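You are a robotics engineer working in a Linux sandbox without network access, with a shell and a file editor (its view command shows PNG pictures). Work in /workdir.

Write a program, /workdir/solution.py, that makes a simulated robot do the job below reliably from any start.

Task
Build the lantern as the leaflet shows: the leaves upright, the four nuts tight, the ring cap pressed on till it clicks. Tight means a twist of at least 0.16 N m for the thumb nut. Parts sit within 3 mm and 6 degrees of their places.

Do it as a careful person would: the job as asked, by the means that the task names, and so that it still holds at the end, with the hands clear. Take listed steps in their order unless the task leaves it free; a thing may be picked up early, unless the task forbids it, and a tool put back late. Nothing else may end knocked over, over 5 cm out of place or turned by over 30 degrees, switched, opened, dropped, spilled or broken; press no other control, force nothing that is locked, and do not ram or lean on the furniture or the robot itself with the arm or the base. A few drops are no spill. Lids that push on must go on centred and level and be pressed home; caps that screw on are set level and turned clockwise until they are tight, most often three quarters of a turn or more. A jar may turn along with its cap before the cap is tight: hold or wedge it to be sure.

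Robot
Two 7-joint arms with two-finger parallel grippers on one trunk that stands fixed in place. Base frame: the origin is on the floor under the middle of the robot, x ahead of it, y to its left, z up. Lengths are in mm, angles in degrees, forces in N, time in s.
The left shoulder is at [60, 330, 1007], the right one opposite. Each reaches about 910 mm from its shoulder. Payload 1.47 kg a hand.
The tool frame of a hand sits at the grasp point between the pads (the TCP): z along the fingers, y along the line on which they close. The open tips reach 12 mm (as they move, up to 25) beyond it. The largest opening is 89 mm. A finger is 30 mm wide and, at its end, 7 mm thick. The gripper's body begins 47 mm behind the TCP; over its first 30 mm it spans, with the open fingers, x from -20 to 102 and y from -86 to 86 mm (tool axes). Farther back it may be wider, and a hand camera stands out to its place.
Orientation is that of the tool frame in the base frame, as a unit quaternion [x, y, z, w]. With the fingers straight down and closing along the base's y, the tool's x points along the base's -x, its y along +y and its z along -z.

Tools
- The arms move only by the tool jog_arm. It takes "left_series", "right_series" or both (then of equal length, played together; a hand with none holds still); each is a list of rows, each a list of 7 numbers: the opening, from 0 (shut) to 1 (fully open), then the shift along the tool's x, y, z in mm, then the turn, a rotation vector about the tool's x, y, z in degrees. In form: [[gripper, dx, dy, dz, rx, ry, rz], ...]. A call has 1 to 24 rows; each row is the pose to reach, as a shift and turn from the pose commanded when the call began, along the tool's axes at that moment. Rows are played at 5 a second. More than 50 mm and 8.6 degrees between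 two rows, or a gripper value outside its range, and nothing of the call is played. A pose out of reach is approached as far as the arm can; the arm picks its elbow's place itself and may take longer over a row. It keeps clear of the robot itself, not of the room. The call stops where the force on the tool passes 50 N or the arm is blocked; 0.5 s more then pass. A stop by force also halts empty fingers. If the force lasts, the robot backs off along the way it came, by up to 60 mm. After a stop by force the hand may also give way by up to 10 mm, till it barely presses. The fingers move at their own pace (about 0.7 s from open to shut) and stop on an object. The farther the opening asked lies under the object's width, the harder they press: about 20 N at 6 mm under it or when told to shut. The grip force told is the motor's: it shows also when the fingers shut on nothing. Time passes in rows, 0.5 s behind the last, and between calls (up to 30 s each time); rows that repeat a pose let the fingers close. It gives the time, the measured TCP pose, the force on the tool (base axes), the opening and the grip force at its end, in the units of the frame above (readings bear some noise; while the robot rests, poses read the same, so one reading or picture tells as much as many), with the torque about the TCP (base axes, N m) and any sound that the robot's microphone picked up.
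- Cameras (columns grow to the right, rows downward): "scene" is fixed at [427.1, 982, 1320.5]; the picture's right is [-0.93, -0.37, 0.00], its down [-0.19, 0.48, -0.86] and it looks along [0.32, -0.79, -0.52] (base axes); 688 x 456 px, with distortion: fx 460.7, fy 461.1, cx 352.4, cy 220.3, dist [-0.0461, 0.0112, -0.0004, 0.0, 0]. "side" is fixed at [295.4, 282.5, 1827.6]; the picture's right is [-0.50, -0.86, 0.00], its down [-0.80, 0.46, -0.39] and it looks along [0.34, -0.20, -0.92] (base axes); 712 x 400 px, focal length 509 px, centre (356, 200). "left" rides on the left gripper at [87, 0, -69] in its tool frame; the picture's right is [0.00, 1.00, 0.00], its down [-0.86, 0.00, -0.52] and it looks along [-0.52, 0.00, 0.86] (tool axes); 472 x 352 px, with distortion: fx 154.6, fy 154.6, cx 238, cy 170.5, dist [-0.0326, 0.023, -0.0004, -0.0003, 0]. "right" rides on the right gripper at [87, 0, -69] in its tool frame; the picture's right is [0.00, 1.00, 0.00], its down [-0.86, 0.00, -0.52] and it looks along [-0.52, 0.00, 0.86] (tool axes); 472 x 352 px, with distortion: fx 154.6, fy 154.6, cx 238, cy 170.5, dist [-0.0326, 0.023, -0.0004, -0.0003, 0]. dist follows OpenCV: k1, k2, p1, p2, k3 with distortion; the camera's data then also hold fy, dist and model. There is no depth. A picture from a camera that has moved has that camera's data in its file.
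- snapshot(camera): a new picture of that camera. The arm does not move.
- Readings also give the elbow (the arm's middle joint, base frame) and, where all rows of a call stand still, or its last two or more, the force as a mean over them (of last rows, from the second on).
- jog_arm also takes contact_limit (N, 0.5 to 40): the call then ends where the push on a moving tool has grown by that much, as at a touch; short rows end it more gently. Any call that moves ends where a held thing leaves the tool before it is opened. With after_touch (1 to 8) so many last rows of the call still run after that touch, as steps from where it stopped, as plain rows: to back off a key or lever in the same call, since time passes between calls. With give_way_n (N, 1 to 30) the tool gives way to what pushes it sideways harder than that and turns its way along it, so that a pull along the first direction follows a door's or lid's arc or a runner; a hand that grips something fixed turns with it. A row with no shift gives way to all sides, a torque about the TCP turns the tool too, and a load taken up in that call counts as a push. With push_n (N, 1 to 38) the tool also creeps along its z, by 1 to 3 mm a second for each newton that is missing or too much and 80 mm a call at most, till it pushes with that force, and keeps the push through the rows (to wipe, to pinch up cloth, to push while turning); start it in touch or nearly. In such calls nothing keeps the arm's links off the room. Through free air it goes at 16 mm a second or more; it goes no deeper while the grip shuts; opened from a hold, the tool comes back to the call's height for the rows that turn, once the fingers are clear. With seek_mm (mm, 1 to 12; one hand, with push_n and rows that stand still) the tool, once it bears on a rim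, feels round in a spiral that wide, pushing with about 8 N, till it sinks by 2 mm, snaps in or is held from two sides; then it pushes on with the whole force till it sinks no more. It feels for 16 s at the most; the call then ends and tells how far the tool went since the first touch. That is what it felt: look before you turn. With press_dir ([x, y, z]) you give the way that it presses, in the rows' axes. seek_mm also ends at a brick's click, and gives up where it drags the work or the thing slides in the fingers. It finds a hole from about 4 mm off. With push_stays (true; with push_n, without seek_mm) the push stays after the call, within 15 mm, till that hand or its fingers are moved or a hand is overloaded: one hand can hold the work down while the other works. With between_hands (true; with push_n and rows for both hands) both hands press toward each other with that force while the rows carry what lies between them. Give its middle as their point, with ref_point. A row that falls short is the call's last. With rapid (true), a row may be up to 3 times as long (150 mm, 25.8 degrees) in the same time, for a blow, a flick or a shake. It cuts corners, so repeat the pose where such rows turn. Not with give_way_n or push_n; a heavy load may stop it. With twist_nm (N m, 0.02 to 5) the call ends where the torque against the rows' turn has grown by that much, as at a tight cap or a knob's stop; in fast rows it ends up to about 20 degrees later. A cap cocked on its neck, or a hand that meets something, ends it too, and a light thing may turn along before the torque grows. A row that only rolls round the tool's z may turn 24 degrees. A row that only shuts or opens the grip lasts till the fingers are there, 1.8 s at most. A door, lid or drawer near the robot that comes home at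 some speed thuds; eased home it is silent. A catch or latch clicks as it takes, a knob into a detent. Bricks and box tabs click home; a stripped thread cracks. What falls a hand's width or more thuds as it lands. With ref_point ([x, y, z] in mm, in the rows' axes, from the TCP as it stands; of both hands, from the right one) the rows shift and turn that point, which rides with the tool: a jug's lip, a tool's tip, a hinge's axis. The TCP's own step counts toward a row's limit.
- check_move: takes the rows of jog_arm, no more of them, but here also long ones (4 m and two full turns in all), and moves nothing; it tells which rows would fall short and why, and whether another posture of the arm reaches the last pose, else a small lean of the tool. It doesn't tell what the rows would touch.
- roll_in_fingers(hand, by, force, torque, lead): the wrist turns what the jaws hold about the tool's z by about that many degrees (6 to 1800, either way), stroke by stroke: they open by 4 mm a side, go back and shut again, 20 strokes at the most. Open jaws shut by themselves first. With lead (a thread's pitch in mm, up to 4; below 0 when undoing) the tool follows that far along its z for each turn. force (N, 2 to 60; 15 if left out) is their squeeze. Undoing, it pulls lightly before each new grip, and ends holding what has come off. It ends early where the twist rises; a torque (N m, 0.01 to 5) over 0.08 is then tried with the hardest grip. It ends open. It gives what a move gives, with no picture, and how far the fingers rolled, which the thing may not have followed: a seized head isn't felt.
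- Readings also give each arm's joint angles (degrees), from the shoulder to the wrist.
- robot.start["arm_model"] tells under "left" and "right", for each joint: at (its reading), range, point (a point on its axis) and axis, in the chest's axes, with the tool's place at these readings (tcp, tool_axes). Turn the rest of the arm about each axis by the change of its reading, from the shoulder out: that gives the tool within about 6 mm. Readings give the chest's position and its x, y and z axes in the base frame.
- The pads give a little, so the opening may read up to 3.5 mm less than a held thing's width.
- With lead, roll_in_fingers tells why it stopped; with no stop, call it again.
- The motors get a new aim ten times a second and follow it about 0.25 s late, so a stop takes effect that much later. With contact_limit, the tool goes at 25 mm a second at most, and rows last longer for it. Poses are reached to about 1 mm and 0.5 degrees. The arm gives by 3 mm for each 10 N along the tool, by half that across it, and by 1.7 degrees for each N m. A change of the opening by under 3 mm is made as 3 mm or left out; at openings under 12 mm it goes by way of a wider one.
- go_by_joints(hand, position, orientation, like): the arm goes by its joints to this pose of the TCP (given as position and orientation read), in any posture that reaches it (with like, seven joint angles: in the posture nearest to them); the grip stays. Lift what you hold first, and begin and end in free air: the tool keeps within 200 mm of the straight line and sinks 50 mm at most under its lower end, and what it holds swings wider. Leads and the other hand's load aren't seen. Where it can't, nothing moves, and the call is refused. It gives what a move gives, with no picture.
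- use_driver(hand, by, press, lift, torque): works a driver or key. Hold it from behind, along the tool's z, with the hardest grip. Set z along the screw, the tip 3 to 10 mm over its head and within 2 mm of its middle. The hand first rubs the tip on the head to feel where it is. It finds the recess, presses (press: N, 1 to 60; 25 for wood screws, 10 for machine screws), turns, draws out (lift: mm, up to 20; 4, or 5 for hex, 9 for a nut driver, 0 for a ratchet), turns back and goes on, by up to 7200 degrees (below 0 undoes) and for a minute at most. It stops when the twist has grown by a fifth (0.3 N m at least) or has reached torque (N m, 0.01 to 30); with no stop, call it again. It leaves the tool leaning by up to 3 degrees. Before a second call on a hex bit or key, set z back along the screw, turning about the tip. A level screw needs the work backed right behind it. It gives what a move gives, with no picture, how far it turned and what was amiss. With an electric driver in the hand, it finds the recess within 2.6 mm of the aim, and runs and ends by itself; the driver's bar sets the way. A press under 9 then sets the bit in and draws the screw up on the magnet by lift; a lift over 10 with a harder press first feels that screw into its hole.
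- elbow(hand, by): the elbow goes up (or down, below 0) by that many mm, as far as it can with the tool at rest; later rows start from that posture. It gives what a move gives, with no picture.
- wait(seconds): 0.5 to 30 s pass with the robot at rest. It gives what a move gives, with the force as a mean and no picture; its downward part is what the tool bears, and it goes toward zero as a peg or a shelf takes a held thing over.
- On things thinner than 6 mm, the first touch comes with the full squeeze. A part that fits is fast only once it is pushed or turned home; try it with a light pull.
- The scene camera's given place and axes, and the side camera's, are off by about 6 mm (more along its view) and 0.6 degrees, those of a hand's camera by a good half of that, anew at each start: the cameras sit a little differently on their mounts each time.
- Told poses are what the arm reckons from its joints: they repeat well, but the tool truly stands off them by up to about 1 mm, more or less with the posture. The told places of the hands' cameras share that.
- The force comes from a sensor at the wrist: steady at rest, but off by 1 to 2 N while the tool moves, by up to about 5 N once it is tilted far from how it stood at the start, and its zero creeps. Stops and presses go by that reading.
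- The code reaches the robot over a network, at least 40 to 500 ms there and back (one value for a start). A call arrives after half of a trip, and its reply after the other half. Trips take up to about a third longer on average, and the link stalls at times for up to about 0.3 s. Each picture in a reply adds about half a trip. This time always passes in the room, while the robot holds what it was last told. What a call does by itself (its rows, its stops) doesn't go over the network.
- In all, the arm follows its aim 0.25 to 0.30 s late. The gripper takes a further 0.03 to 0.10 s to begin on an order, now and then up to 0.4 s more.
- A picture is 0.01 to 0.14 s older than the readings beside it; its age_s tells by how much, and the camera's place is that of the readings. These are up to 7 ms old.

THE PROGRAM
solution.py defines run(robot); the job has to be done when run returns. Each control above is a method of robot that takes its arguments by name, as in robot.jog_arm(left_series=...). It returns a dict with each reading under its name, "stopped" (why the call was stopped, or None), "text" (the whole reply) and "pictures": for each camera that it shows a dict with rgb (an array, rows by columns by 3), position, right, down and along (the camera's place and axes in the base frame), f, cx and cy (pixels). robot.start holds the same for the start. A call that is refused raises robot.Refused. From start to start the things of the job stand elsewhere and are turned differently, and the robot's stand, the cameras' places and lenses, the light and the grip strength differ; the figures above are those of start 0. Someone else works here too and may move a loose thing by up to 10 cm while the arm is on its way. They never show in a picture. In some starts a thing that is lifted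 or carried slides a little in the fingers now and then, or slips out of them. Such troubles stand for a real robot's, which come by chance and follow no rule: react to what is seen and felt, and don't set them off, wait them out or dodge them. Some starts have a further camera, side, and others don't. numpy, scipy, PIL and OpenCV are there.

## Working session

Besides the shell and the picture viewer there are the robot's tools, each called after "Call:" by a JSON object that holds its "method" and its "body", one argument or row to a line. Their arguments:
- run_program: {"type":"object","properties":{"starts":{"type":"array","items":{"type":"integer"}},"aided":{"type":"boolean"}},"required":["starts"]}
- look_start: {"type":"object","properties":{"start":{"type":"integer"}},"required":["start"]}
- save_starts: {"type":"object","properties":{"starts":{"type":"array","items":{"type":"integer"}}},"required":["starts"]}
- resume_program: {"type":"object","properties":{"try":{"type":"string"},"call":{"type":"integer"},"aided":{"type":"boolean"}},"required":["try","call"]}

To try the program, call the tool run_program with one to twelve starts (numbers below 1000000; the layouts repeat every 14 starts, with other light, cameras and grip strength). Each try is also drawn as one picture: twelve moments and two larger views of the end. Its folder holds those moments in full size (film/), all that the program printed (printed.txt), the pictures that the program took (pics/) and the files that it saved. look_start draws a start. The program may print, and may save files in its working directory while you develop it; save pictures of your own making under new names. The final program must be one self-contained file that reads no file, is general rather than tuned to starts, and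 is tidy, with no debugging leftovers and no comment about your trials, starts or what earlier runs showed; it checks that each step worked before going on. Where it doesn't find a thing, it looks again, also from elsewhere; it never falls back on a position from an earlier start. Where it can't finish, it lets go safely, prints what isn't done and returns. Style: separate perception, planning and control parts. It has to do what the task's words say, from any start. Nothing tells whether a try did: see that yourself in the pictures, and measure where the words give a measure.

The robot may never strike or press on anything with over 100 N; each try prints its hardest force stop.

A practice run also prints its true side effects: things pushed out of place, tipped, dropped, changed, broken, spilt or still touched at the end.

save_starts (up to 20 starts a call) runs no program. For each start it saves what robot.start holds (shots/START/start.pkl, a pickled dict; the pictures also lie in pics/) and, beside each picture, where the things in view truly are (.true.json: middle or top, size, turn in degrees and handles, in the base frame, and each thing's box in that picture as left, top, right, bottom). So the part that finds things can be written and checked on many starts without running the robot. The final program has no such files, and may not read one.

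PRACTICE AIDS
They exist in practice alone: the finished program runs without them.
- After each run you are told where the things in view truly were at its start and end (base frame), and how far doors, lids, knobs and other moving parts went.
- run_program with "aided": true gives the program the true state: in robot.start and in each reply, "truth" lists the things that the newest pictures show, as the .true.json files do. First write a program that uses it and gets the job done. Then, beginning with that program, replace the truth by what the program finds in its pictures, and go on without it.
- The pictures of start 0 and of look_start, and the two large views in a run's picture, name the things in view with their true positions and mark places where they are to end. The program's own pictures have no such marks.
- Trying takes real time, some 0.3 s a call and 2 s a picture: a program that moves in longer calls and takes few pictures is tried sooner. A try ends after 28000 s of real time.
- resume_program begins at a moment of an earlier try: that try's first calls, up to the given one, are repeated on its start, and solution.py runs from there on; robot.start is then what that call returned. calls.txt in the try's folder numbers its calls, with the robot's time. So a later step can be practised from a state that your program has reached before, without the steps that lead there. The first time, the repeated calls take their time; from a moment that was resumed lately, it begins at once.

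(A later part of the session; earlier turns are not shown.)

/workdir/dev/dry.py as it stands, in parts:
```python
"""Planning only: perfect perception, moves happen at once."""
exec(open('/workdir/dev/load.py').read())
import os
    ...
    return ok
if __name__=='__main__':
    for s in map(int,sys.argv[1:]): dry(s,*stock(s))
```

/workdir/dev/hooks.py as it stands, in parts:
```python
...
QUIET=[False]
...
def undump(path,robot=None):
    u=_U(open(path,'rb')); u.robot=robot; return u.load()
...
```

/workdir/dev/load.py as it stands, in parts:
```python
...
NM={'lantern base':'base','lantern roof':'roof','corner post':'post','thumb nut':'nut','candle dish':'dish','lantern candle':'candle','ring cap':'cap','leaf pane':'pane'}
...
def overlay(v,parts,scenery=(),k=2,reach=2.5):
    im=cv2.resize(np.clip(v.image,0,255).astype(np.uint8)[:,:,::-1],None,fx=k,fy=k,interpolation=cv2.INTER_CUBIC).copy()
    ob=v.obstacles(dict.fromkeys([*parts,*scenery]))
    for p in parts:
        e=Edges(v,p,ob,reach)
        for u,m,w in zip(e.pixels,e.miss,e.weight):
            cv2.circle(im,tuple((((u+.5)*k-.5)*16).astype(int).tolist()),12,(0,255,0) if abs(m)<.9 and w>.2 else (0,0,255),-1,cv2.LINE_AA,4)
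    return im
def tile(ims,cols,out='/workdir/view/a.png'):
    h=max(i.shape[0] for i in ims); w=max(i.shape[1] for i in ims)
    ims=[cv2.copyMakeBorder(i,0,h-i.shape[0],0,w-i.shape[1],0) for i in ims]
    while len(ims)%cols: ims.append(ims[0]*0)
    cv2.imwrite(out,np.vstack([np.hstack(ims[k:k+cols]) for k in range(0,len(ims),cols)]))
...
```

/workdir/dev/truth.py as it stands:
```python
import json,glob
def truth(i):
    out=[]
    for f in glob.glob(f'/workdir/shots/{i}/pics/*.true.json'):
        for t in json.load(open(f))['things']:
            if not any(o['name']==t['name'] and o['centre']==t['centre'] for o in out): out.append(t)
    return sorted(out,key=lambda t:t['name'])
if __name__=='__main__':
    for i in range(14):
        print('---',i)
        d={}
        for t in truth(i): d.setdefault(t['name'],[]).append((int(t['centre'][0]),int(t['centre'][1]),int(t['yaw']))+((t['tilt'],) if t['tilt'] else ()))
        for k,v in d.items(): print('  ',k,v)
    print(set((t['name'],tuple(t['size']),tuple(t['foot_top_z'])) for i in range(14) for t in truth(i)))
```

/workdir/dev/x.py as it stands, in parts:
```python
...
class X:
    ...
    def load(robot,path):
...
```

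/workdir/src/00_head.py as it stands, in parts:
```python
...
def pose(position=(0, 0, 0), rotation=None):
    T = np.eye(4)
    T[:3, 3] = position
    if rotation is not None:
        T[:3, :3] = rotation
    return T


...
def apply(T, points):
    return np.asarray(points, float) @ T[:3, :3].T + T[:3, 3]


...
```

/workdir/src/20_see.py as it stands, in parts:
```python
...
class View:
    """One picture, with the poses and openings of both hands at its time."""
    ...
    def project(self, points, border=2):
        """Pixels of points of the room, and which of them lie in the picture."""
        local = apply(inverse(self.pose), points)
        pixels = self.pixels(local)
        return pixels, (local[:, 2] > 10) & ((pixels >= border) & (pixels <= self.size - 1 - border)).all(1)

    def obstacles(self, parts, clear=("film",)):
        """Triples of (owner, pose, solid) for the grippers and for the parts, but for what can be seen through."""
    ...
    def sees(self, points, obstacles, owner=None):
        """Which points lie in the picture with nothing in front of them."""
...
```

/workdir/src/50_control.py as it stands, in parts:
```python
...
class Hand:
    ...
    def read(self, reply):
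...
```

```bash
cd /workdir; grep -h weight runs/017*/log.txt | awk '{a[$2]=a[$2]" "$3} END{for(k in a)print k,a[k]}'; grep -h TROUBLE runs/017*/log.txt; cat > dev/drops.py <<'E'
exec(open('/workdir/dev/load.py').read())
QUIET[0]=True
def drops(s):
    d=undump(f'/workdir/runs/017_start{s}/drops.pkl'); d['views']=[View(*v) for v in d['views']]; d['close']=[[View(*v) for v in c] for c in d['close']]
    d['true']=[]; sc=d['scene']
    for t in d['truth']:
        k=NM.get(t['name'])
        if k and k!='base' and not any(p.kind==k and np.linalg.norm(apply(p.pose,(0,0,p.shape.height/2))-t['centre'])<12 for p in sc.loose) and not any(u['name']==t['name'] and np.linalg.norm(np.subtract(u['centre'],t['centre']))<5 for u in d['true']): d['true'].append(t)
    return d
def around_px(v,c,half=55,k=2,parts=(),scenery=()):
    im=overlay(v,list(parts),scenery,k); u=(v.project(np.array([c]))[0][0]*k).astype(int)
    im=cv2.copyMakeBorder(im,900,900,900,900,0); return im[900+u[1]-half*k:900+u[1]+half*k,900+u[0]-half*k:900+u[0]+half*k].copy()
def best_view(vs,c):
    ok=[v for v in vs if v.project(np.array([c]),30)[1][0] and v.sees(np.array([c]),v.obstacles([]))[0]]
    return min(ok or vs,key=lambda v:np.linalg.norm(v.pose[:3,3]-c))
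if __name__=='__main__':
    ims=[]
    for s in (42,44,47,51,52):
        d=drops(s); vs=d['views']+sum(d['close'],[])
        for t in d['true']:
            if t['centre'][2]<700: continue
            im=around_px(best_view(vs,t['centre']),t['centre'],45); cv2.putText(im,'%d %s %d z%d'%(s,NM[t['name']],t['tilt'],t['centre'][2]-740),(2,12),0,0.45,(255,0,0),1); ims.append(im)
    tile(ims,9)
E
python3 dev/drops.py
```

```text
dish  0.80 1.40 0.80 0.90 0.80
cap  0.70 0.50 0.80 0.40
nut  0.60 0.40 0.40 0.60 0.60 0.20 0.80 0.60 0.60 0.90 0.60
candle  1.00 1.00 0.90 1.20 1.10
post  0.60 0.50 0.50 0.70 0.50 0.40 0.70 0.60 0.60 0.40
pane  0.70 0.30 0.80 0.70 0.70 0.90 0.50 1.10 0.70 0.70
TROUBLE post the post has left the fingers
TROUBLE nut the nut isn't where it was
TROUBLE nut the right hand met something on its way
TROUBLE nut the left hand met something on its way
TROUBLE cap the cap isn't where it was
TROUBLE nut the left hand met something on its way
```

View /workdir/view/a.png

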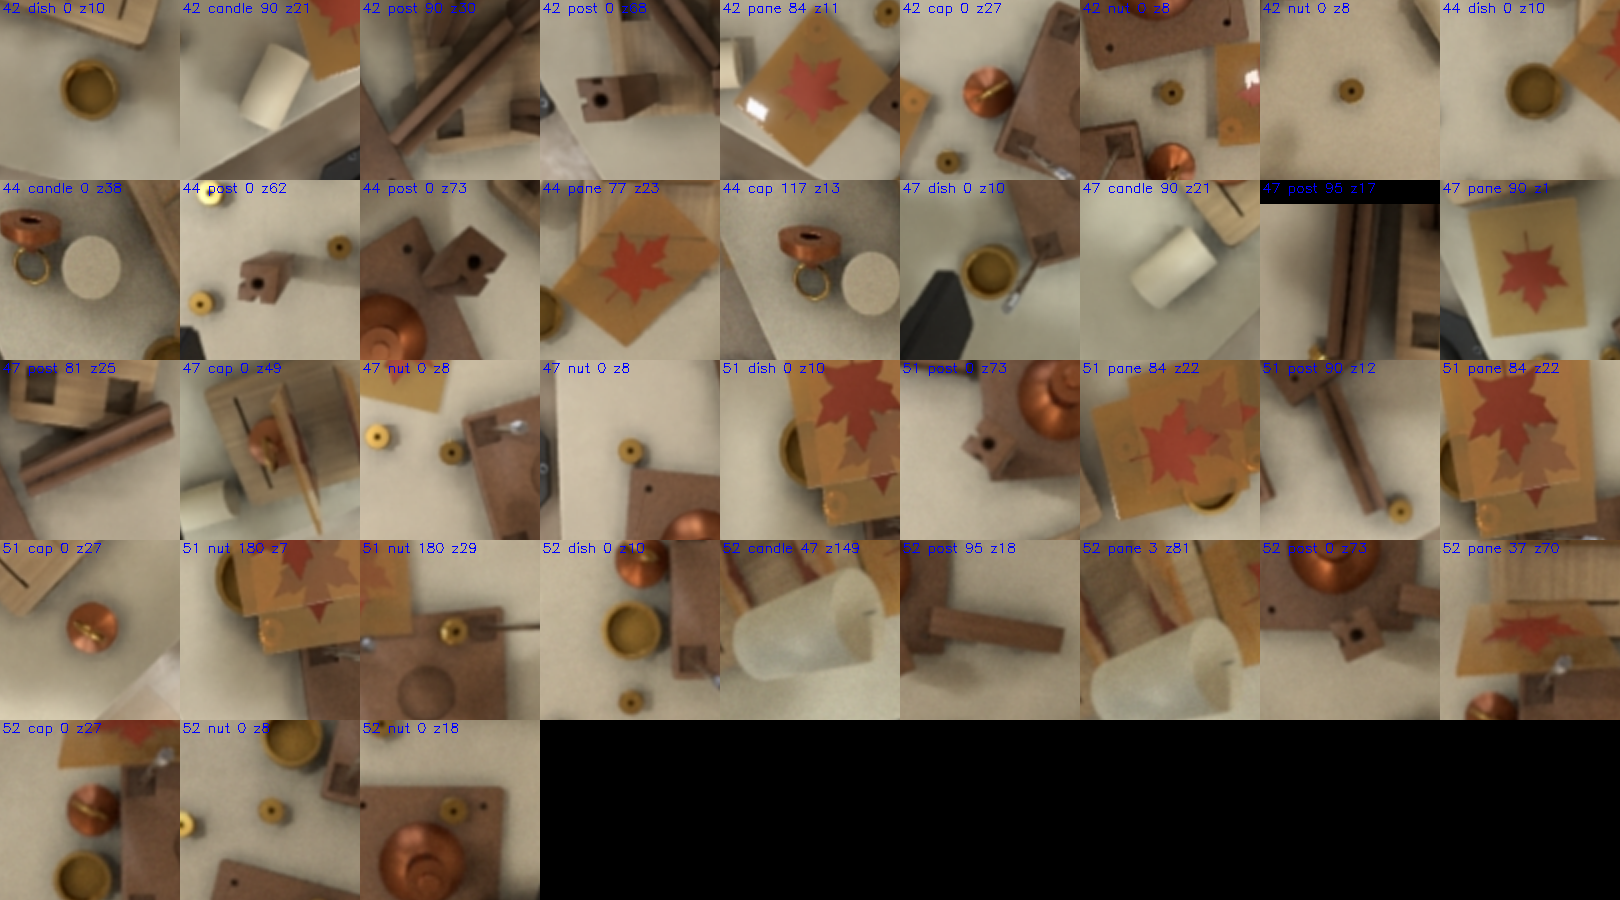

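```bash
cd /workdir; wc -l src/*; cat src/00_head.py src/10_kit.py
```

```text
    91 src/00_head.py
   239 src/10_kit.py
   264 src/20_see.py
   257 src/30_find.py
   133 src/35_scene.py
   444 src/40_plan.py
   222 src/50_control.py
   275 src/60_skills.py
   139 src/70_job.py
  2064 total
"""Builds the leaf lantern with two arms.

Parts of this file: frames, the kit's shapes, perception, planning, control, the job.
Lengths are in mm, angles in degrees, forces in N. A pose is a 4 x 4 matrix.
"""
import itertools

import cv2
import numpy as np
from scipy import ndimage
from scipy.optimize import linear_sum_assignment
from scipy.spatial import KDTree
from scipy.spatial.transform import Rotation

# ======================================================================================
# Frames
# ======================================================================================

UP = np.array([0.0, 0.0, 1.0])


def pose(position=(0, 0, 0), rotation=None):
    T = np.eye(4)
    T[:3, 3] = position
    if rotation is not None:
        T[:3, :3] = rotation
    return T


def turn(vector):
    """Rotation matrix of a rotation vector."""
    return cv2.Rodrigues(np.radians(np.asarray(vector, float)))[0]


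def turn_vector(R):
    return Rotation.from_matrix(R[:3, :3]).as_rotvec(degrees=True)


def upright(x, y, z, yaw=0.0):
    return pose((x, y, z), turn((0, 0, yaw)))


def inverse(T):
    return pose(-T[:3, :3].T @ T[:3, 3], T[:3, :3].T)


def apply(T, points):
    return np.asarray(points, float) @ T[:3, :3].T + T[:3, 3]


def shifted(T, shift):
    """T moved by a shift that is given in the frame that T is told in."""
    return pose(T[:3, 3] + np.asarray(shift, float), T[:3, :3])


def raised(T, height):
    return shifted(T, (0, 0, height))


def yaw_of(T):
    return float(np.degrees(np.arctan2(T[1, 0], T[0, 0])))


def lean_of(T):
    return float(np.degrees(np.arccos(np.clip(T[2, 2], -1, 1))))


def wrap(angle, period=360.0):
    return (angle + period / 2) % period - period / 2


def unit(v):
    return v / np.maximum(np.linalg.norm(v, axis=-1, keepdims=True), 1e-9)


def direction(heading):
    return np.array([np.cos(np.radians(heading)), np.sin(np.radians(heading)), 0.0])


def distance(A, B):
    return float(np.linalg.norm(A[:3, 3] - B[:3, 3]))


def angle_between(A, B):
    return float(np.degrees(np.arccos(np.clip(((A[:3, :3] * B[:3, :3]).sum() - 1) / 2, -1, 1))))


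def tool_pose(position, heading, tilt=0.0):
    """Fingers down, the camera on the side of `heading`, the finger tips swung that way by `tilt`."""
    return pose(position, turn((0, 0, heading)) @ turn((0, -tilt, 0)) @ np.diag([1.0, -1.0, -1.0]))


# ======================================================================================
# Shapes of the kit's parts and of the grippers
# ======================================================================================

TABLE = 740.0
BASE_THICK, ROOF_THICK, POCKET = 22.0, 10.0, 5.0
ROD_OFFSET, ROD_TOP = 58.0, 163.0
POST_HEIGHT, PANE_HEIGHT, NUT_HEIGHT = 125.0, 119.0, 15.0
RACK_THICK, RACK_FLOOR = 18.0, 6.0
CHIMNEY_TOP, STUD_TOP = 60.0, 68.0
THREAD_PITCH = 1.0
FULL_OPENING = 88.8
CORNERS = ((-1, -1), (1, -1), (1, 1), (-1, 1))
BOX_CORNERS = np.array(list(itertools.product((-1, 1), repeat=3)))


def line_samples(a, b, pitch, outward):
    """Rows of (point, tangent, outward direction) along a straight edge."""
    length = np.linalg.norm(b - a)
    n = int(np.clip(round(length / pitch), 2, 24))
    s = ((np.arange(n) + 1) / (n + 1))[:, None]
    return np.hstack([a + s * (b - a), np.tile((b - a) / length, (n, 1)), np.tile(outward, (n, 1))])


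def circle_samples(centre, radius, pitch):
    n = int(np.clip(round(2 * np.pi * radius / pitch), 12, 40))
    t = np.arange(n) * 2 * np.pi / n
    radial = np.stack([np.cos(t), np.sin(t), 0 * t], 1)
    return np.hstack([centre + radius * radial, np.cross(UP, radial), radial])


class Box:
    """A solid; `material` is what it looks like, None if its outline isn't to be used."""

    def __init__(self, centre, half, material=None):
        self.centre, self.half, self.material = np.array(centre, float), np.array(half, float), material

    def moved(self, T):
        return Box(apply(T, self.centre), np.abs(T[:3, :3]) @ self.half, self.material)

    def hull(self, grow=0.0):
        return self.centre + (self.half + grow) * BOX_CORNERS

    def skin(self, pitch):
        axes = [np.linspace(-h, h, int(2 * h / pitch) + 2) for h in self.half]
        points = np.stack(np.meshgrid(*axes), -1).reshape(-1, 3)
        return self.centre + points[(np.abs(points) > self.half - 1e-6).any(1)]

    def gap(self, points):
        d = np.abs(points - self.centre) - self.half
        return np.linalg.norm(np.maximum(d, 0), axis=1) + np.minimum(d.max(1), 0)

    def hides(self, points, eye, grow):
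        half = np.maximum(self.half + grow, 0.05)
        start, step = points - self.centre, eye - points
        step = np.where(np.abs(step) < 1e-9, 1e-9, step)
        a, b = (-half - start) / step, (half - start) / step
        return np.maximum(np.minimum(a, b).max(1), 0) < np.minimum(np.maximum(a, b).min(1), 1)

    def outline(self, eye, pitch):
        sight, edges = eye - self.centre, []
        for k, (si, sj) in itertools.product(range(3), CORNERS):
            i, j = (k + 1) % 3, (k + 2) % 3
            if self.half[k] > 3 and (si * sight[i] > self.half[i]) != (sj * sight[j] > self.half[j]):
                outward = si * np.eye(3)[i] + sj * np.eye(3)[j]
                middle, along = self.centre + outward * self.half, np.eye(3)[k] * self.half
                edges.append(line_samples(middle - along, middle + along, pitch, outward))
        return edges


class Cone:
    """An upright solid of radius r0 at the height z0 and r1 at z1."""

    def __init__(self, z0, r0, z1, r1, material=None, x=0.0, y=0.0, rims=(True, True)):
        self.z0, self.r0, self.z1, self.r1, self.material, self.rims = z0, r0, z1, r1, material, rims
        self.axis, self.slope = np.array([x, y, 0.0]), (r1 - r0) / (z1 - z0)

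    def moved(self, T):
        x, y, z = apply(T, self.axis)
        return Cone(self.z0 + z, self.r0, self.z1 + z, self.r1, self.material, x, y, self.rims)

    def hull(self, grow=0.0):
        return np.vstack([circle_samples(self.axis + z * UP, r + grow, 1e3)[:, :3]
                          for z, r in ((self.z0 - grow, self.r0), (self.z1 + grow, self.r1))])

    def skin(self, pitch):
        heights = np.linspace(self.z0, self.z1, int((self.z1 - self.z0) / pitch) + 2)
        rings = [(z, self.r0 + self.slope * (z - self.z0)) for z in heights] + [(self.z1, self.r1 / 2)]
        return np.vstack([circle_samples(self.axis + z * UP, r, pitch)[::1 if r > 4 else 3, :3] for z, r in rings])

    def gap(self, points):
        p = points - self.axis
        z = np.clip(p[:, 2], self.z0, self.z1)
        d = np.stack([(np.hypot(p[:, 0], p[:, 1]) - self.r0 - self.slope * (z - self.z0)) / np.hypot(1, self.slope),
                      np.maximum(self.z0 - p[:, 2], p[:, 2] - self.z1)], 1)
        return np.linalg.norm(np.maximum(d, 0), axis=1) + np.minimum(d.max(1), 0)

    def hides(self, points, eye, grow):
        start, step = points - self.axis, eye - points
        dz = np.where(np.abs(step[:, 2]) < 1e-9, 1e-9, step[:, 2])
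        a, b = (self.z0 - grow - start[:, 2]) / dz, (self.z1 + grow - start[:, 2]) / dz
        enter, leave = np.maximum(np.minimum(a, b), 0), np.minimum(np.maximum(a, b), 1)
        r, dr = self.r0 + grow + self.slope * (start[:, 2] - self.z0), self.slope * dz
        A = (step[:, :2] ** 2).sum(1) - dr ** 2
        B = (start[:, :2] * step[:, :2]).sum(1) - r * dr
        C = (start[:, :2] ** 2).sum(1) - r ** 2
        nearest = np.clip(-B / np.maximum(A, 1e-9), enter, leave)
        return (enter < leave) & (np.min([A * t * t + 2 * B * t + C for t in (enter, nearest, leave)], 0) < 0)

    def outline(self, eye, pitch):
        sight, edges = eye - self.axis, []
        radius = self.r0 + self.slope * (sight[2] - self.z0)
        ends = ((self.z0, self.r0, sight[2] < self.z0), (self.z1, self.r1, sight[2] > self.z1))
        for z, r, face_seen in itertools.compress(ends, self.rims):
            rim = circle_samples(self.axis + z * UP, r, pitch)
            edges.append(rim[(rim[:, 6:] @ sight > radius) != face_seen])
        aside = np.hypot(sight[0], sight[1])
        if aside > abs(radius) and self.z1 - self.z0 > 6:
            for sign in (-1, 1):
                radial = direction(np.degrees(np.arctan2(sight[1], sight[0]) + sign * np.arccos(radius / aside)))
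                edges.append(line_samples(self.axis + self.r0 * radial + self.z0 * UP,
                                          self.axis + self.r1 * radial + self.z1 * UP, pitch, radial))
        return edges


class Hoop(Box):
    """A ring of wire that stands upright and fills this box."""

    def moved(self, T):
        box = super().moved(T)
        return Hoop(box.centre, box.half, self.material)

    def hides(self, points, eye, grow):
        return np.zeros(len(points), bool)

    def outline(self, eye, pitch):
        wire, level = self.half.min(), np.eye(3)[self.half[:2].argmax()]
        angles = np.radians(np.arange(-50, 231, 20))[:, None]
        middle = self.centre + (self.half[2] - wire) * (np.cos(angles) * level + np.sin(angles) * UP)
        tangent = np.cos(angles) * UP - np.sin(angles) * level
        aside = unit(np.cross(tangent, eye - middle))
        return [np.hstack([middle + sign * wire * aside, tangent, sign * aside]) for sign in (-1, 1)]


class Shape:
    """Solids and dark holes (x, y, z, radius) in a frame at the middle of the part's foot."""

    def __init__(self, solids, holes=(), count=1, symmetry=0):
        self.solids, self.holes, self.count, self.symmetry = solids, holes, count, symmetry
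        self.hull = np.vstack([solid.hull() for solid in solids])
        self.skin = np.vstack([solid.skin(8.0) for solid in solids])
        self.height = self.hull[:, 2].max()
        self.radius = np.hypot(self.hull[:, 0], self.hull[:, 1]).max()

    def joined(self, other, seat):
        """This shape with another one mounted on it, at right angles."""
        return Shape(self.solids + [solid.moved(seat) for solid in other.solids], symmetry=self.symmetry)

    def outline(self, eye, pitch):
        """Pairs of (material, samples) for the edges that may show from `eye`."""
        edges = [(s.material, e) for s in self.solids if s.material for e in s.outline(eye, pitch)]
        return edges + [("hole", circle_samples(np.array([x, y, z]), r, pitch))
                        for x, y, z, r in self.holes if eye[2] - z > 0.3 * np.hypot(eye[0] - x, eye[1] - y)]


SHAPES = {
    "base": Shape([Box((0, 0, 10.8), (76.8, 76.8, 10.8), "wood")]
                  + [Cone(24, 2.6, ROD_TOP, 2.6, "steel", a * ROD_OFFSET, b * ROD_OFFSET, (False, False))
                     for a, b in CORNERS], symmetry=90),
    "roof": Shape([Box((0, 0, 4.8), (76.8, 76.8, 4.8), "wood"), Cone(10, 43, 32, 18, "copper", rims=(True, False)),
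                   Cone(32, 18, CHIMNEY_TOP, 18, "metal", rims=(False, True)),
                   Cone(CHIMNEY_TOP, 8, STUD_TOP, 8, "metal", rims=(False, True))],
                  [(a * ROD_OFFSET, b * ROD_OFFSET, ROOF_THICK, 3.4) for a, b in CORNERS], symmetry=90),
    "post": Shape([Box((0, 0, 62.4), (11.7, 11.7, 62.4), "wood")], [(0, 0, POST_HEIGHT, 3.6)], 4, 360),
    "pane": Shape([Box((0, 0, 59.5), (49.3, 1.5, 59.4), "film")], count=4, symmetry=180),
    "dish": Shape([Cone(0, 26.8, 20, 26.8, "brass")]),
    "candle": Shape([Cone(0, 20.6, 70, 20.6, "wax"), Cone(70, 1, 77, 1)]),
    "nut": Shape([Cone(0, 7.5, 4.5, 7.5), Cone(4.5, 11.4, NUT_HEIGHT, 11.4, "brass")], [(0, 0, NUT_HEIGHT, 2.85)], 4),
    "cap": Shape([Cone(0, 24.9, 8.7, 24.9, "copper"), Cone(8.7, 24.9, 24, 6),
                  Hoop((0, 0, 39.5), (15.5, 1.5, 15.5), "brass")], symmetry=180),
    "post rack": Shape([Box((0, 0, 9), (33, 33, 9))]),
    "pane rack": Shape([Box((0, 0, 9), (64, 34, 9))]),
}

# Where each part belongs, in the base's frame, in the leaflet's order.
POST_FOOT = BASE_THICK - POCKET
ROOF_FOOT = POST_FOOT + POST_HEIGHT
SEATS = {
    "dish": [upright(0, 0, POST_FOOT)],
    "candle": [upright(0, 0, POST_FOOT + 4)],
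    "post": [upright(0, 0, POST_FOOT, yaw) @ upright(-ROD_OFFSET, -ROD_OFFSET, 0) for yaw in range(0, 360, 90)],
    "pane": [upright(0, 0, BASE_THICK, yaw) @ upright(0, ROD_OFFSET, 0) for yaw in range(0, 360, 90)],
    "roof": [upright(0, 0, ROOF_FOOT)],
    "nut": [upright(a * ROD_OFFSET, b * ROD_OFFSET, ROOF_FOOT + ROOF_THICK) for a, b in CORNERS],
    "cap": [upright(0, 0, ROOF_FOOT + CHIMNEY_TOP)],
}

HAND_CAMERA = Box((70, 0, -82), (33, 45, 34))


def tip_reach(opening):
    """How far the finger tips stand beyond the TCP; they swing on 55 mm links."""
    return np.sqrt(55.0 ** 2 - (35.5 - (FULL_OPENING - opening) / 2) ** 2) - 30.0


def gripper_solids(opening):
    """Body, knuckles and fingers in the tool frame."""
    tip, half = tip_reach(opening), opening / 2
    solids = [Box((0, 0, -61), (29, 50, 14)), Box((0, 0, -160), (39, 52, 85))]
    for side in (-1, 1):
        solids += [Box((0, side * (half + 4), tip - 19), (15, 4, 19)),
                   Box((0, side * (half + 13), tip - 42), (14, 13, 12)),
                   Box((0, side * (half + 22), tip - 62), (15, 20, 14))]
    return solids


class Part:
    """A thing of the job. While `hand` names a hand, `pose` is told in that hand's tool frame."""

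    def __init__(self, kind, where):
        self.kind, self.shape, self.pose, self.hand = kind, SHAPES[kind], where, None

    def pose_in(self, tools):
        return tools[self.hand] @ self.pose if self.hand else self.pose

    def own_axes(self):
        """The frame in which the part's freedom is told, in its own. For a held part this lies at the TCP,
        with z along the part and y along the line on which the fingers close."""
        if not self.hand:
            return np.eye(4)
        tool = inverse(self.pose)
        x = unit(np.cross(tool[:3, 1], UP))
        return pose(tool[:3, 3], np.array([x, np.cross(UP, x), UP]).T)

    @property
    def xy(self):
        return self.pose[:2, 3]
```

```bash
cd /workdir; cat src/20_see.py
```

```text
# ======================================================================================
# Perception: pictures, and fitting shapes to their edges
# ======================================================================================

def ramp(values, low, high):
    return np.clip((values - low) / (high - low), 0, 1)


def structure_tensor(image):
    smooth = cv2.GaussianBlur(image, (0, 0), 0.8)
    dx, dy = (cv2.Sobel(smooth, -1, *order, scale=0.125) for order in ((1, 0), (0, 1)))
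    return np.dstack([(dx * dx).sum(2), (dx * dy).sum(2), (dy * dy).sum(2)])


class Camera:
    """What is learnt about one camera: how it sits off its told place, and the table's colour in it."""

    def __init__(self, name):
        self.name, self.offset, self.table_tint = name, np.eye(4), None


def told_pose(picture):
    u, _, v = np.linalg.svd(np.array([picture["right"], picture["down"], picture["along"]]).T)
    return pose(picture["position"], u @ v)


class View:
    """One picture, with the poses and openings of both hands at its time."""

    def __init__(self, camera, picture, tools, openings):
        self.camera, self.tools, self.openings = camera, tools, openings
        self.told, self.nudge = told_pose(picture), np.eye(4)
        self.focal = np.array([picture["f"], picture.get("fy", picture["f"])])
        self.centre = np.array([picture["cx"], picture["cy"]]) - 0.5
        self.lens = np.asarray(picture.get("dist", np.zeros(5)), float)
        self.image = cv2.GaussianBlur(picture["rgb"].astype(np.float32), (0, 0), 0.5)
        self.size = np.array(self.image.shape[1::-1])
        self.maps = {}

    @property
    def pose(self):
        return self.told @ self.camera.offset @ self.nudge

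    def pixels(self, local):
        """Pixels of points that are given in the camera's frame."""
        flat = np.clip(local[:, :2] / np.maximum(local[:, 2:], 1e-3), -2.2, 2.2)
        x, y = flat[:, 0], flat[:, 1]
        k1, k2, p1, p2, k3 = self.lens
        rr = x * x + y * y
        r2 = np.minimum(rr, 1.3 * ((self.size / 2 / self.focal) ** 2).sum())
        gain = 1 + r2 * (k1 + r2 * (k2 + r2 * k3))
        bent = np.stack([x * gain + 2 * p1 * x * y + p2 * (rr + 2 * x * x),
                         y * gain + 2 * p2 * x * y + p1 * (rr + 2 * y * y)], 1)
        return bent * self.focal + self.centre

    def project(self, points, border=2):
        """Pixels of points of the room, and which of them lie in the picture."""
        local = apply(inverse(self.pose), points)
        pixels = self.pixels(local)
        return pixels, (local[:, 2] > 10) & ((pixels >= border) & (pixels <= self.size - 1 - border)).all(1)

    def obstacles(self, parts, clear=("film",)):
        """Triples of (owner, pose, solid) for the grippers and for the parts, but for what can be seen through."""
        found = [(None, self.tools[side], solid) for side in self.tools for solid in gripper_solids(self.openings[side])]
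        found += [(None, self.tools[side], HAND_CAMERA) for side in self.tools if side != self.camera.name]
        for part in parts:
            where = part.pose_in(self.tools)
            found += [(part, where, solid) for solid in part.shape.solids if solid.material not in clear]
        return found

    def sees(self, points, obstacles, owner=None):
        """Which points lie in the picture with nothing in front of them."""
        seen, eye = self.project(points, 4)[1], self.pose[:3, 3]
        frame = None
        for part, where, solid in obstacles:
            if where is not frame:
                frame, back = where, inverse(where)
                local, local_eye = apply(back, points), apply(back, eye)
            seen &= ~solid.hides(local, local_eye, -0.5 if part is owner and part else 1.5)
        return seen

    def uncovered(self, parts, grow=3.0):
        """Mask of the pixels that show neither a gripper nor one of the parts."""
        mask, back = np.ones(self.image.shape[:2], np.uint8), inverse(self.pose)
        for _, where, solid in self.obstacles(parts, clear=()):
            local = apply(back @ where, solid.hull(grow))
            if local[:, 2].max() > 20:
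                local[:, 2] = np.maximum(local[:, 2], 5)
                cv2.fillConvexPoly(mask, cv2.convexHull(np.round(self.pixels(local)).astype(np.int32)), 0)
        return mask.astype(np.float32)

    def read(self, picture, pixels):
        """Values of a picture or map at pixels, given in an array of any shape."""
        flat = np.asarray(pixels, np.float32).reshape(-1, 2)
        padded = np.zeros((-(-max(len(flat), 1) // 256) * 256, 2), np.float32)
        padded[:len(flat)] = flat
        values = cv2.remap(picture, padded.reshape(-1, 256, 2), None, cv2.INTER_LINEAR, borderMode=cv2.BORDER_REPLICATE)
        return values.reshape(len(padded), -1)[:len(flat)].reshape(pixels.shape[:-1] + picture.shape[2:])

    def tints(self):
        """Redness, yellowness and lightness of each pixel, as logarithms."""
        r, g, b = np.log(cv2.GaussianBlur(self.image, (0, 0), 0.6) + 6).transpose(2, 0, 1)
        return np.dstack([r - g, g - b, g])

    def map(self, name):
        """How much each pixel looks like a material (0 to 1); colours are taken against the table's."""
        if not self.maps:
            tints = self.tints()
            like_table = np.abs(tints[..., :2] - self.camera.table_tint[:2]).sum(2) < 0.05
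            like_table &= tints[..., 2] > self.camera.table_tint[2] - 0.7
            table = np.median(tints[like_table], 0) if like_table.sum() > 500 else self.camera.table_tint
            red, yellow, light = (tints - table).astype(np.float32).transpose(2, 0, 1)
            lit = ramp(light, -1.9, -1.5)
            leaf = ramp(red - yellow, 0.2, 0.32) * ramp(red, 0.35, 0.45)
            self.maps = {
                "light": light,
                "table": ramp(np.abs(red) + np.abs(yellow) - 0.15 * np.minimum(-light, 0.5).clip(0), 0.09, 0.05)
                * ramp(light, -0.9, -0.6),
                "paper": ramp(yellow, -0.06, -0.11) * ramp(red, -0.14, -0.09) * ramp(light, -0.6, -0.35),
                "wood": ramp(red, 0.11, 0.18) * ramp(red, 0.44, 0.36) * ramp(yellow, 0.36, 0.25)
                * ramp(light, -0.2, -0.45) * lit,
                "brass": np.maximum(ramp(yellow - 0.9 * red, 0.08, 0.22) * lit,
                                    ramp(light, 0.15, 0.3) * ramp(yellow - red, 0.03, 0.1)),
                "copper": ramp(red, 0.28, 0.38) * ramp(yellow, 0.12, 0.24) * ramp(yellow - red, 0.2, 0.08),
                "amber": np.maximum(ramp(yellow, 0.17, 0.3) * ramp(red, 0.12, 0.19), leaf),
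                "leaf": leaf,
                "hole": ramp(light, -0.5, -1.6),
                "tensor": structure_tensor(self.image),
            }
        return self.maps.get(name)


def learn_table_tint(camera, views):
    """The table's colour in this camera: the commonest one where the table top is expected."""
    spots = np.array([(x, y, TABLE) for x in range(520, 920, 10) for y in range(-400, 560, 10)], float)
    tints = []
    for view in views:
        pixels, inside = view.project(spots)
        inside &= view.read(view.uncovered([]), pixels) > 0.9
        tints.append(view.read(view.tints(), pixels[inside]))
    tints = np.vstack(tints)
    tints = tints[tints[:, 2] > np.percentile(tints[:, 2], 30)]
    tint = np.median(tints, 0)
    for width in (0.15, 0.08, 0.05):
        tint = np.median(tints[np.abs(tints[:, :2] - tint[:2]).sum(1) < width], 0)
    camera.table_tint = tint


class Edges:
    """Where the outline of a part is expected in a view, and how far from there the picture's edges lie."""

    def __init__(self, view, part, obstacles, reach):
        where, back = part.pose_in(view.tools), inverse(view.pose)
        eye = apply(inverse(where), view.pose[:3, 3])
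        groups = part.shape.outline(eye, 2.5 * np.linalg.norm(eye) / view.focal[0])
        samples = np.vstack([edge for _, edge in groups] or [np.zeros((0, 9))])
        materials = np.repeat([material for material, _ in groups], [len(edge) for _, edge in groups])
        seen = view.sees(apply(where, samples[:, :3]), obstacles, part)
        samples, materials = samples[seen], materials[seen]
        self.view, self.part, self.count, self.materials = view, part, len(samples), materials
        self.points = apply(where, samples[:, :3])
        self.local = apply(back, self.points)
        self.pixels = view.pixels(self.local)
        image_of = lambda vectors: view.pixels(self.local + vectors @ (back @ where)[:3, :3].T) - self.pixels
        along = unit(image_of(samples[:, 3:6]))
        across = along[:, ::-1] * (1, -1)
        self.across = across * np.where((across * image_of(samples[:, 6:])).sum(1) < 0, -1, 1)[:, None]
        self.miss, self.weight = self.search(along, reach) if self.count else (np.zeros(0), np.zeros(0))

    def search(self, along, reach):
        view, steps = self.view, np.arange(-reach - 2, reach + 2.01, 0.5)
        line = self.pixels[:, None] + self.across[:, None] * steps[None, :, None]
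        profile = np.mean([view.read(view.image, line + k * along[:, None]) for k in (-1, 0, 1)], 0)
        contrast = np.linalg.norm(profile[:, 4:] - profile[:, :-4], axis=2)
        steps, line = steps[2:-2], line[:, 2:-2]
        fits = np.ones_like(contrast)
        for material in set(self.materials):
            chosen = self.materials == material
            if view.map(material) is not None:
                inner, outer = (view.read(view.map(material), line[chosen] + k * self.across[chosen, None]) for k in (-2, 2))
                fits[chosen] = 0.25 + 0.75 * ramp(inner - outer, 0.0, 0.5)
        peaks = np.zeros_like(contrast)
        peaks[:, 1:-1] = (contrast[:, 1:-1] >= contrast[:, :-2]) & (contrast[:, 1:-1] > contrast[:, 2:])
        merit = peaks * np.sqrt(contrast) * fits * np.exp(-0.5 * (steps / (reach + 0.5)) ** 2)
        rows, best = np.arange(self.count), np.clip(merit.argmax(1), 1, len(steps) - 2)
        before, peak, after = (contrast[rows, best + k] for k in (-1, 0, 1))
        miss = steps[best] + np.clip(0.25 * (before - after) / np.minimum(before - 2 * peak + after, -1e-6), -0.25, 0.25)
        full = np.where(self.materials == "wax", 22.0, 45.0)
        weight = ramp(peak / full, 0.2, 1.0) * fits[rows, best] * (merit.max(1) > 0)
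        return miss, weight * np.where(self.materials == "steel", 0.4, 1.0)

    def slopes(self):
        """Change of each sample's place across its edge for each mm that it moves in the camera's frame."""
        return np.stack([((self.view.pixels(self.local + 0.01 * axis) - self.pixels) * self.across).sum(1) * 100
                         for axis in np.eye(3)], 1)


def twist_rows(points, slopes):
    """Derivatives by a shift (mm) and by a turn (degrees) about the origin."""
    return np.hstack([slopes, np.radians(np.cross(points, slopes))])


RIGID = (0, 0, 0, 0, 0, 0)
ON_TABLE = (15, 15, 0, 0, 0, 15)
ARM_SLACK = (0.35, 0.35, 0.35, 0.05, 0.05, 0.05)
MOUNT_SLACK = (4, 4, 4, 0.4, 0.4, 0.4)


def fit(views, freedom, scenery=(), reaches=(6, 3, 1.5, 1.5), slack=None, calibrate=False):
    """Move parts till their outlines lie on the edges in the views.

    `freedom` gives for each part how far it may be off: three shifts and three turns along its own axes.
    `slack` gives the same for the views that may move; with `calibrate` the cameras' seats are fitted too. `scenery` may hide the parts.
    """
    unknowns = dict(freedom)
    unknowns.update(slack or {})
    unknowns.update({view.camera: MOUNT_SLACK for view in views if calibrate})
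    column = {thing: slice(6 * i, 6 * i + 6) for i, thing in enumerate(unknowns)}
    stiffness = np.maximum(np.concatenate([np.asarray(s, float) for s in unknowns.values()]), 1e-4) ** -2
    moved, everything = np.zeros(len(stiffness)), list(dict.fromkeys([*freedom, *scenery]))
    for reach in reaches:
        blocks = []
        for view in views:
            obstacles = view.obstacles(everything)
            for part in freedom:
                edges = Edges(view, part, obstacles, reach)
                if edges.count < 3:
                    continue
                slopes = edges.slopes()
                frame = part.pose_in(view.tools) @ part.own_axes()
                rows = {part: twist_rows(apply(inverse(frame), edges.points), slopes @ view.pose[:3, :3].T @ frame[:3, :3])}
                rows.update({thing: -twist_rows(edges.local, slopes) for thing in (view, view.camera) if thing in column})
                columns = np.concatenate([np.arange(len(moved))[column[thing]] for thing in rows])
                blocks.append((columns, np.hstack(list(rows.values())), edges.miss, edges.weight))
        step = np.zeros(len(moved))
        for scale in (reach, reach / 2, reach / 3, reach / 3):
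            normal, pull = np.diag(stiffness), -stiffness * moved
            for columns, J, miss, weight in blocks:
                w = 1.5 * weight / (1 + ((miss - J @ step[columns]) / scale) ** 2) ** 2
                normal[np.ix_(columns, columns)] += J.T @ (J * w[:, None])
                pull[columns] += J.T @ (w * miss)
            step = np.linalg.solve(normal, pull)
        moved += step
        for thing in unknowns:
            change = pose(step[column[thing]][:3], turn(step[column[thing]][3:]))
            if isinstance(thing, Part):
                thing.pose = thing.pose @ thing.own_axes() @ change @ inverse(thing.own_axes())
            elif isinstance(thing, View):
                thing.nudge = thing.nudge @ change
            else:
                thing.offset = thing.offset @ change


def support(views, part, scenery=()):
    """The share of the part's visible outline that the pictures bear out."""
    found = count = 0
    for view in views:
        edges = Edges(view, part, view.obstacles(dict.fromkeys([part, *scenery])), 2.5)
        used = edges.materials != "steel"
        found += (ramp(edges.weight, 0.1, 0.4) * ramp(np.abs(edges.miss), 1.3, 0.7))[used].sum()
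        count += used.sum()
    return found / max(count, 12)
```

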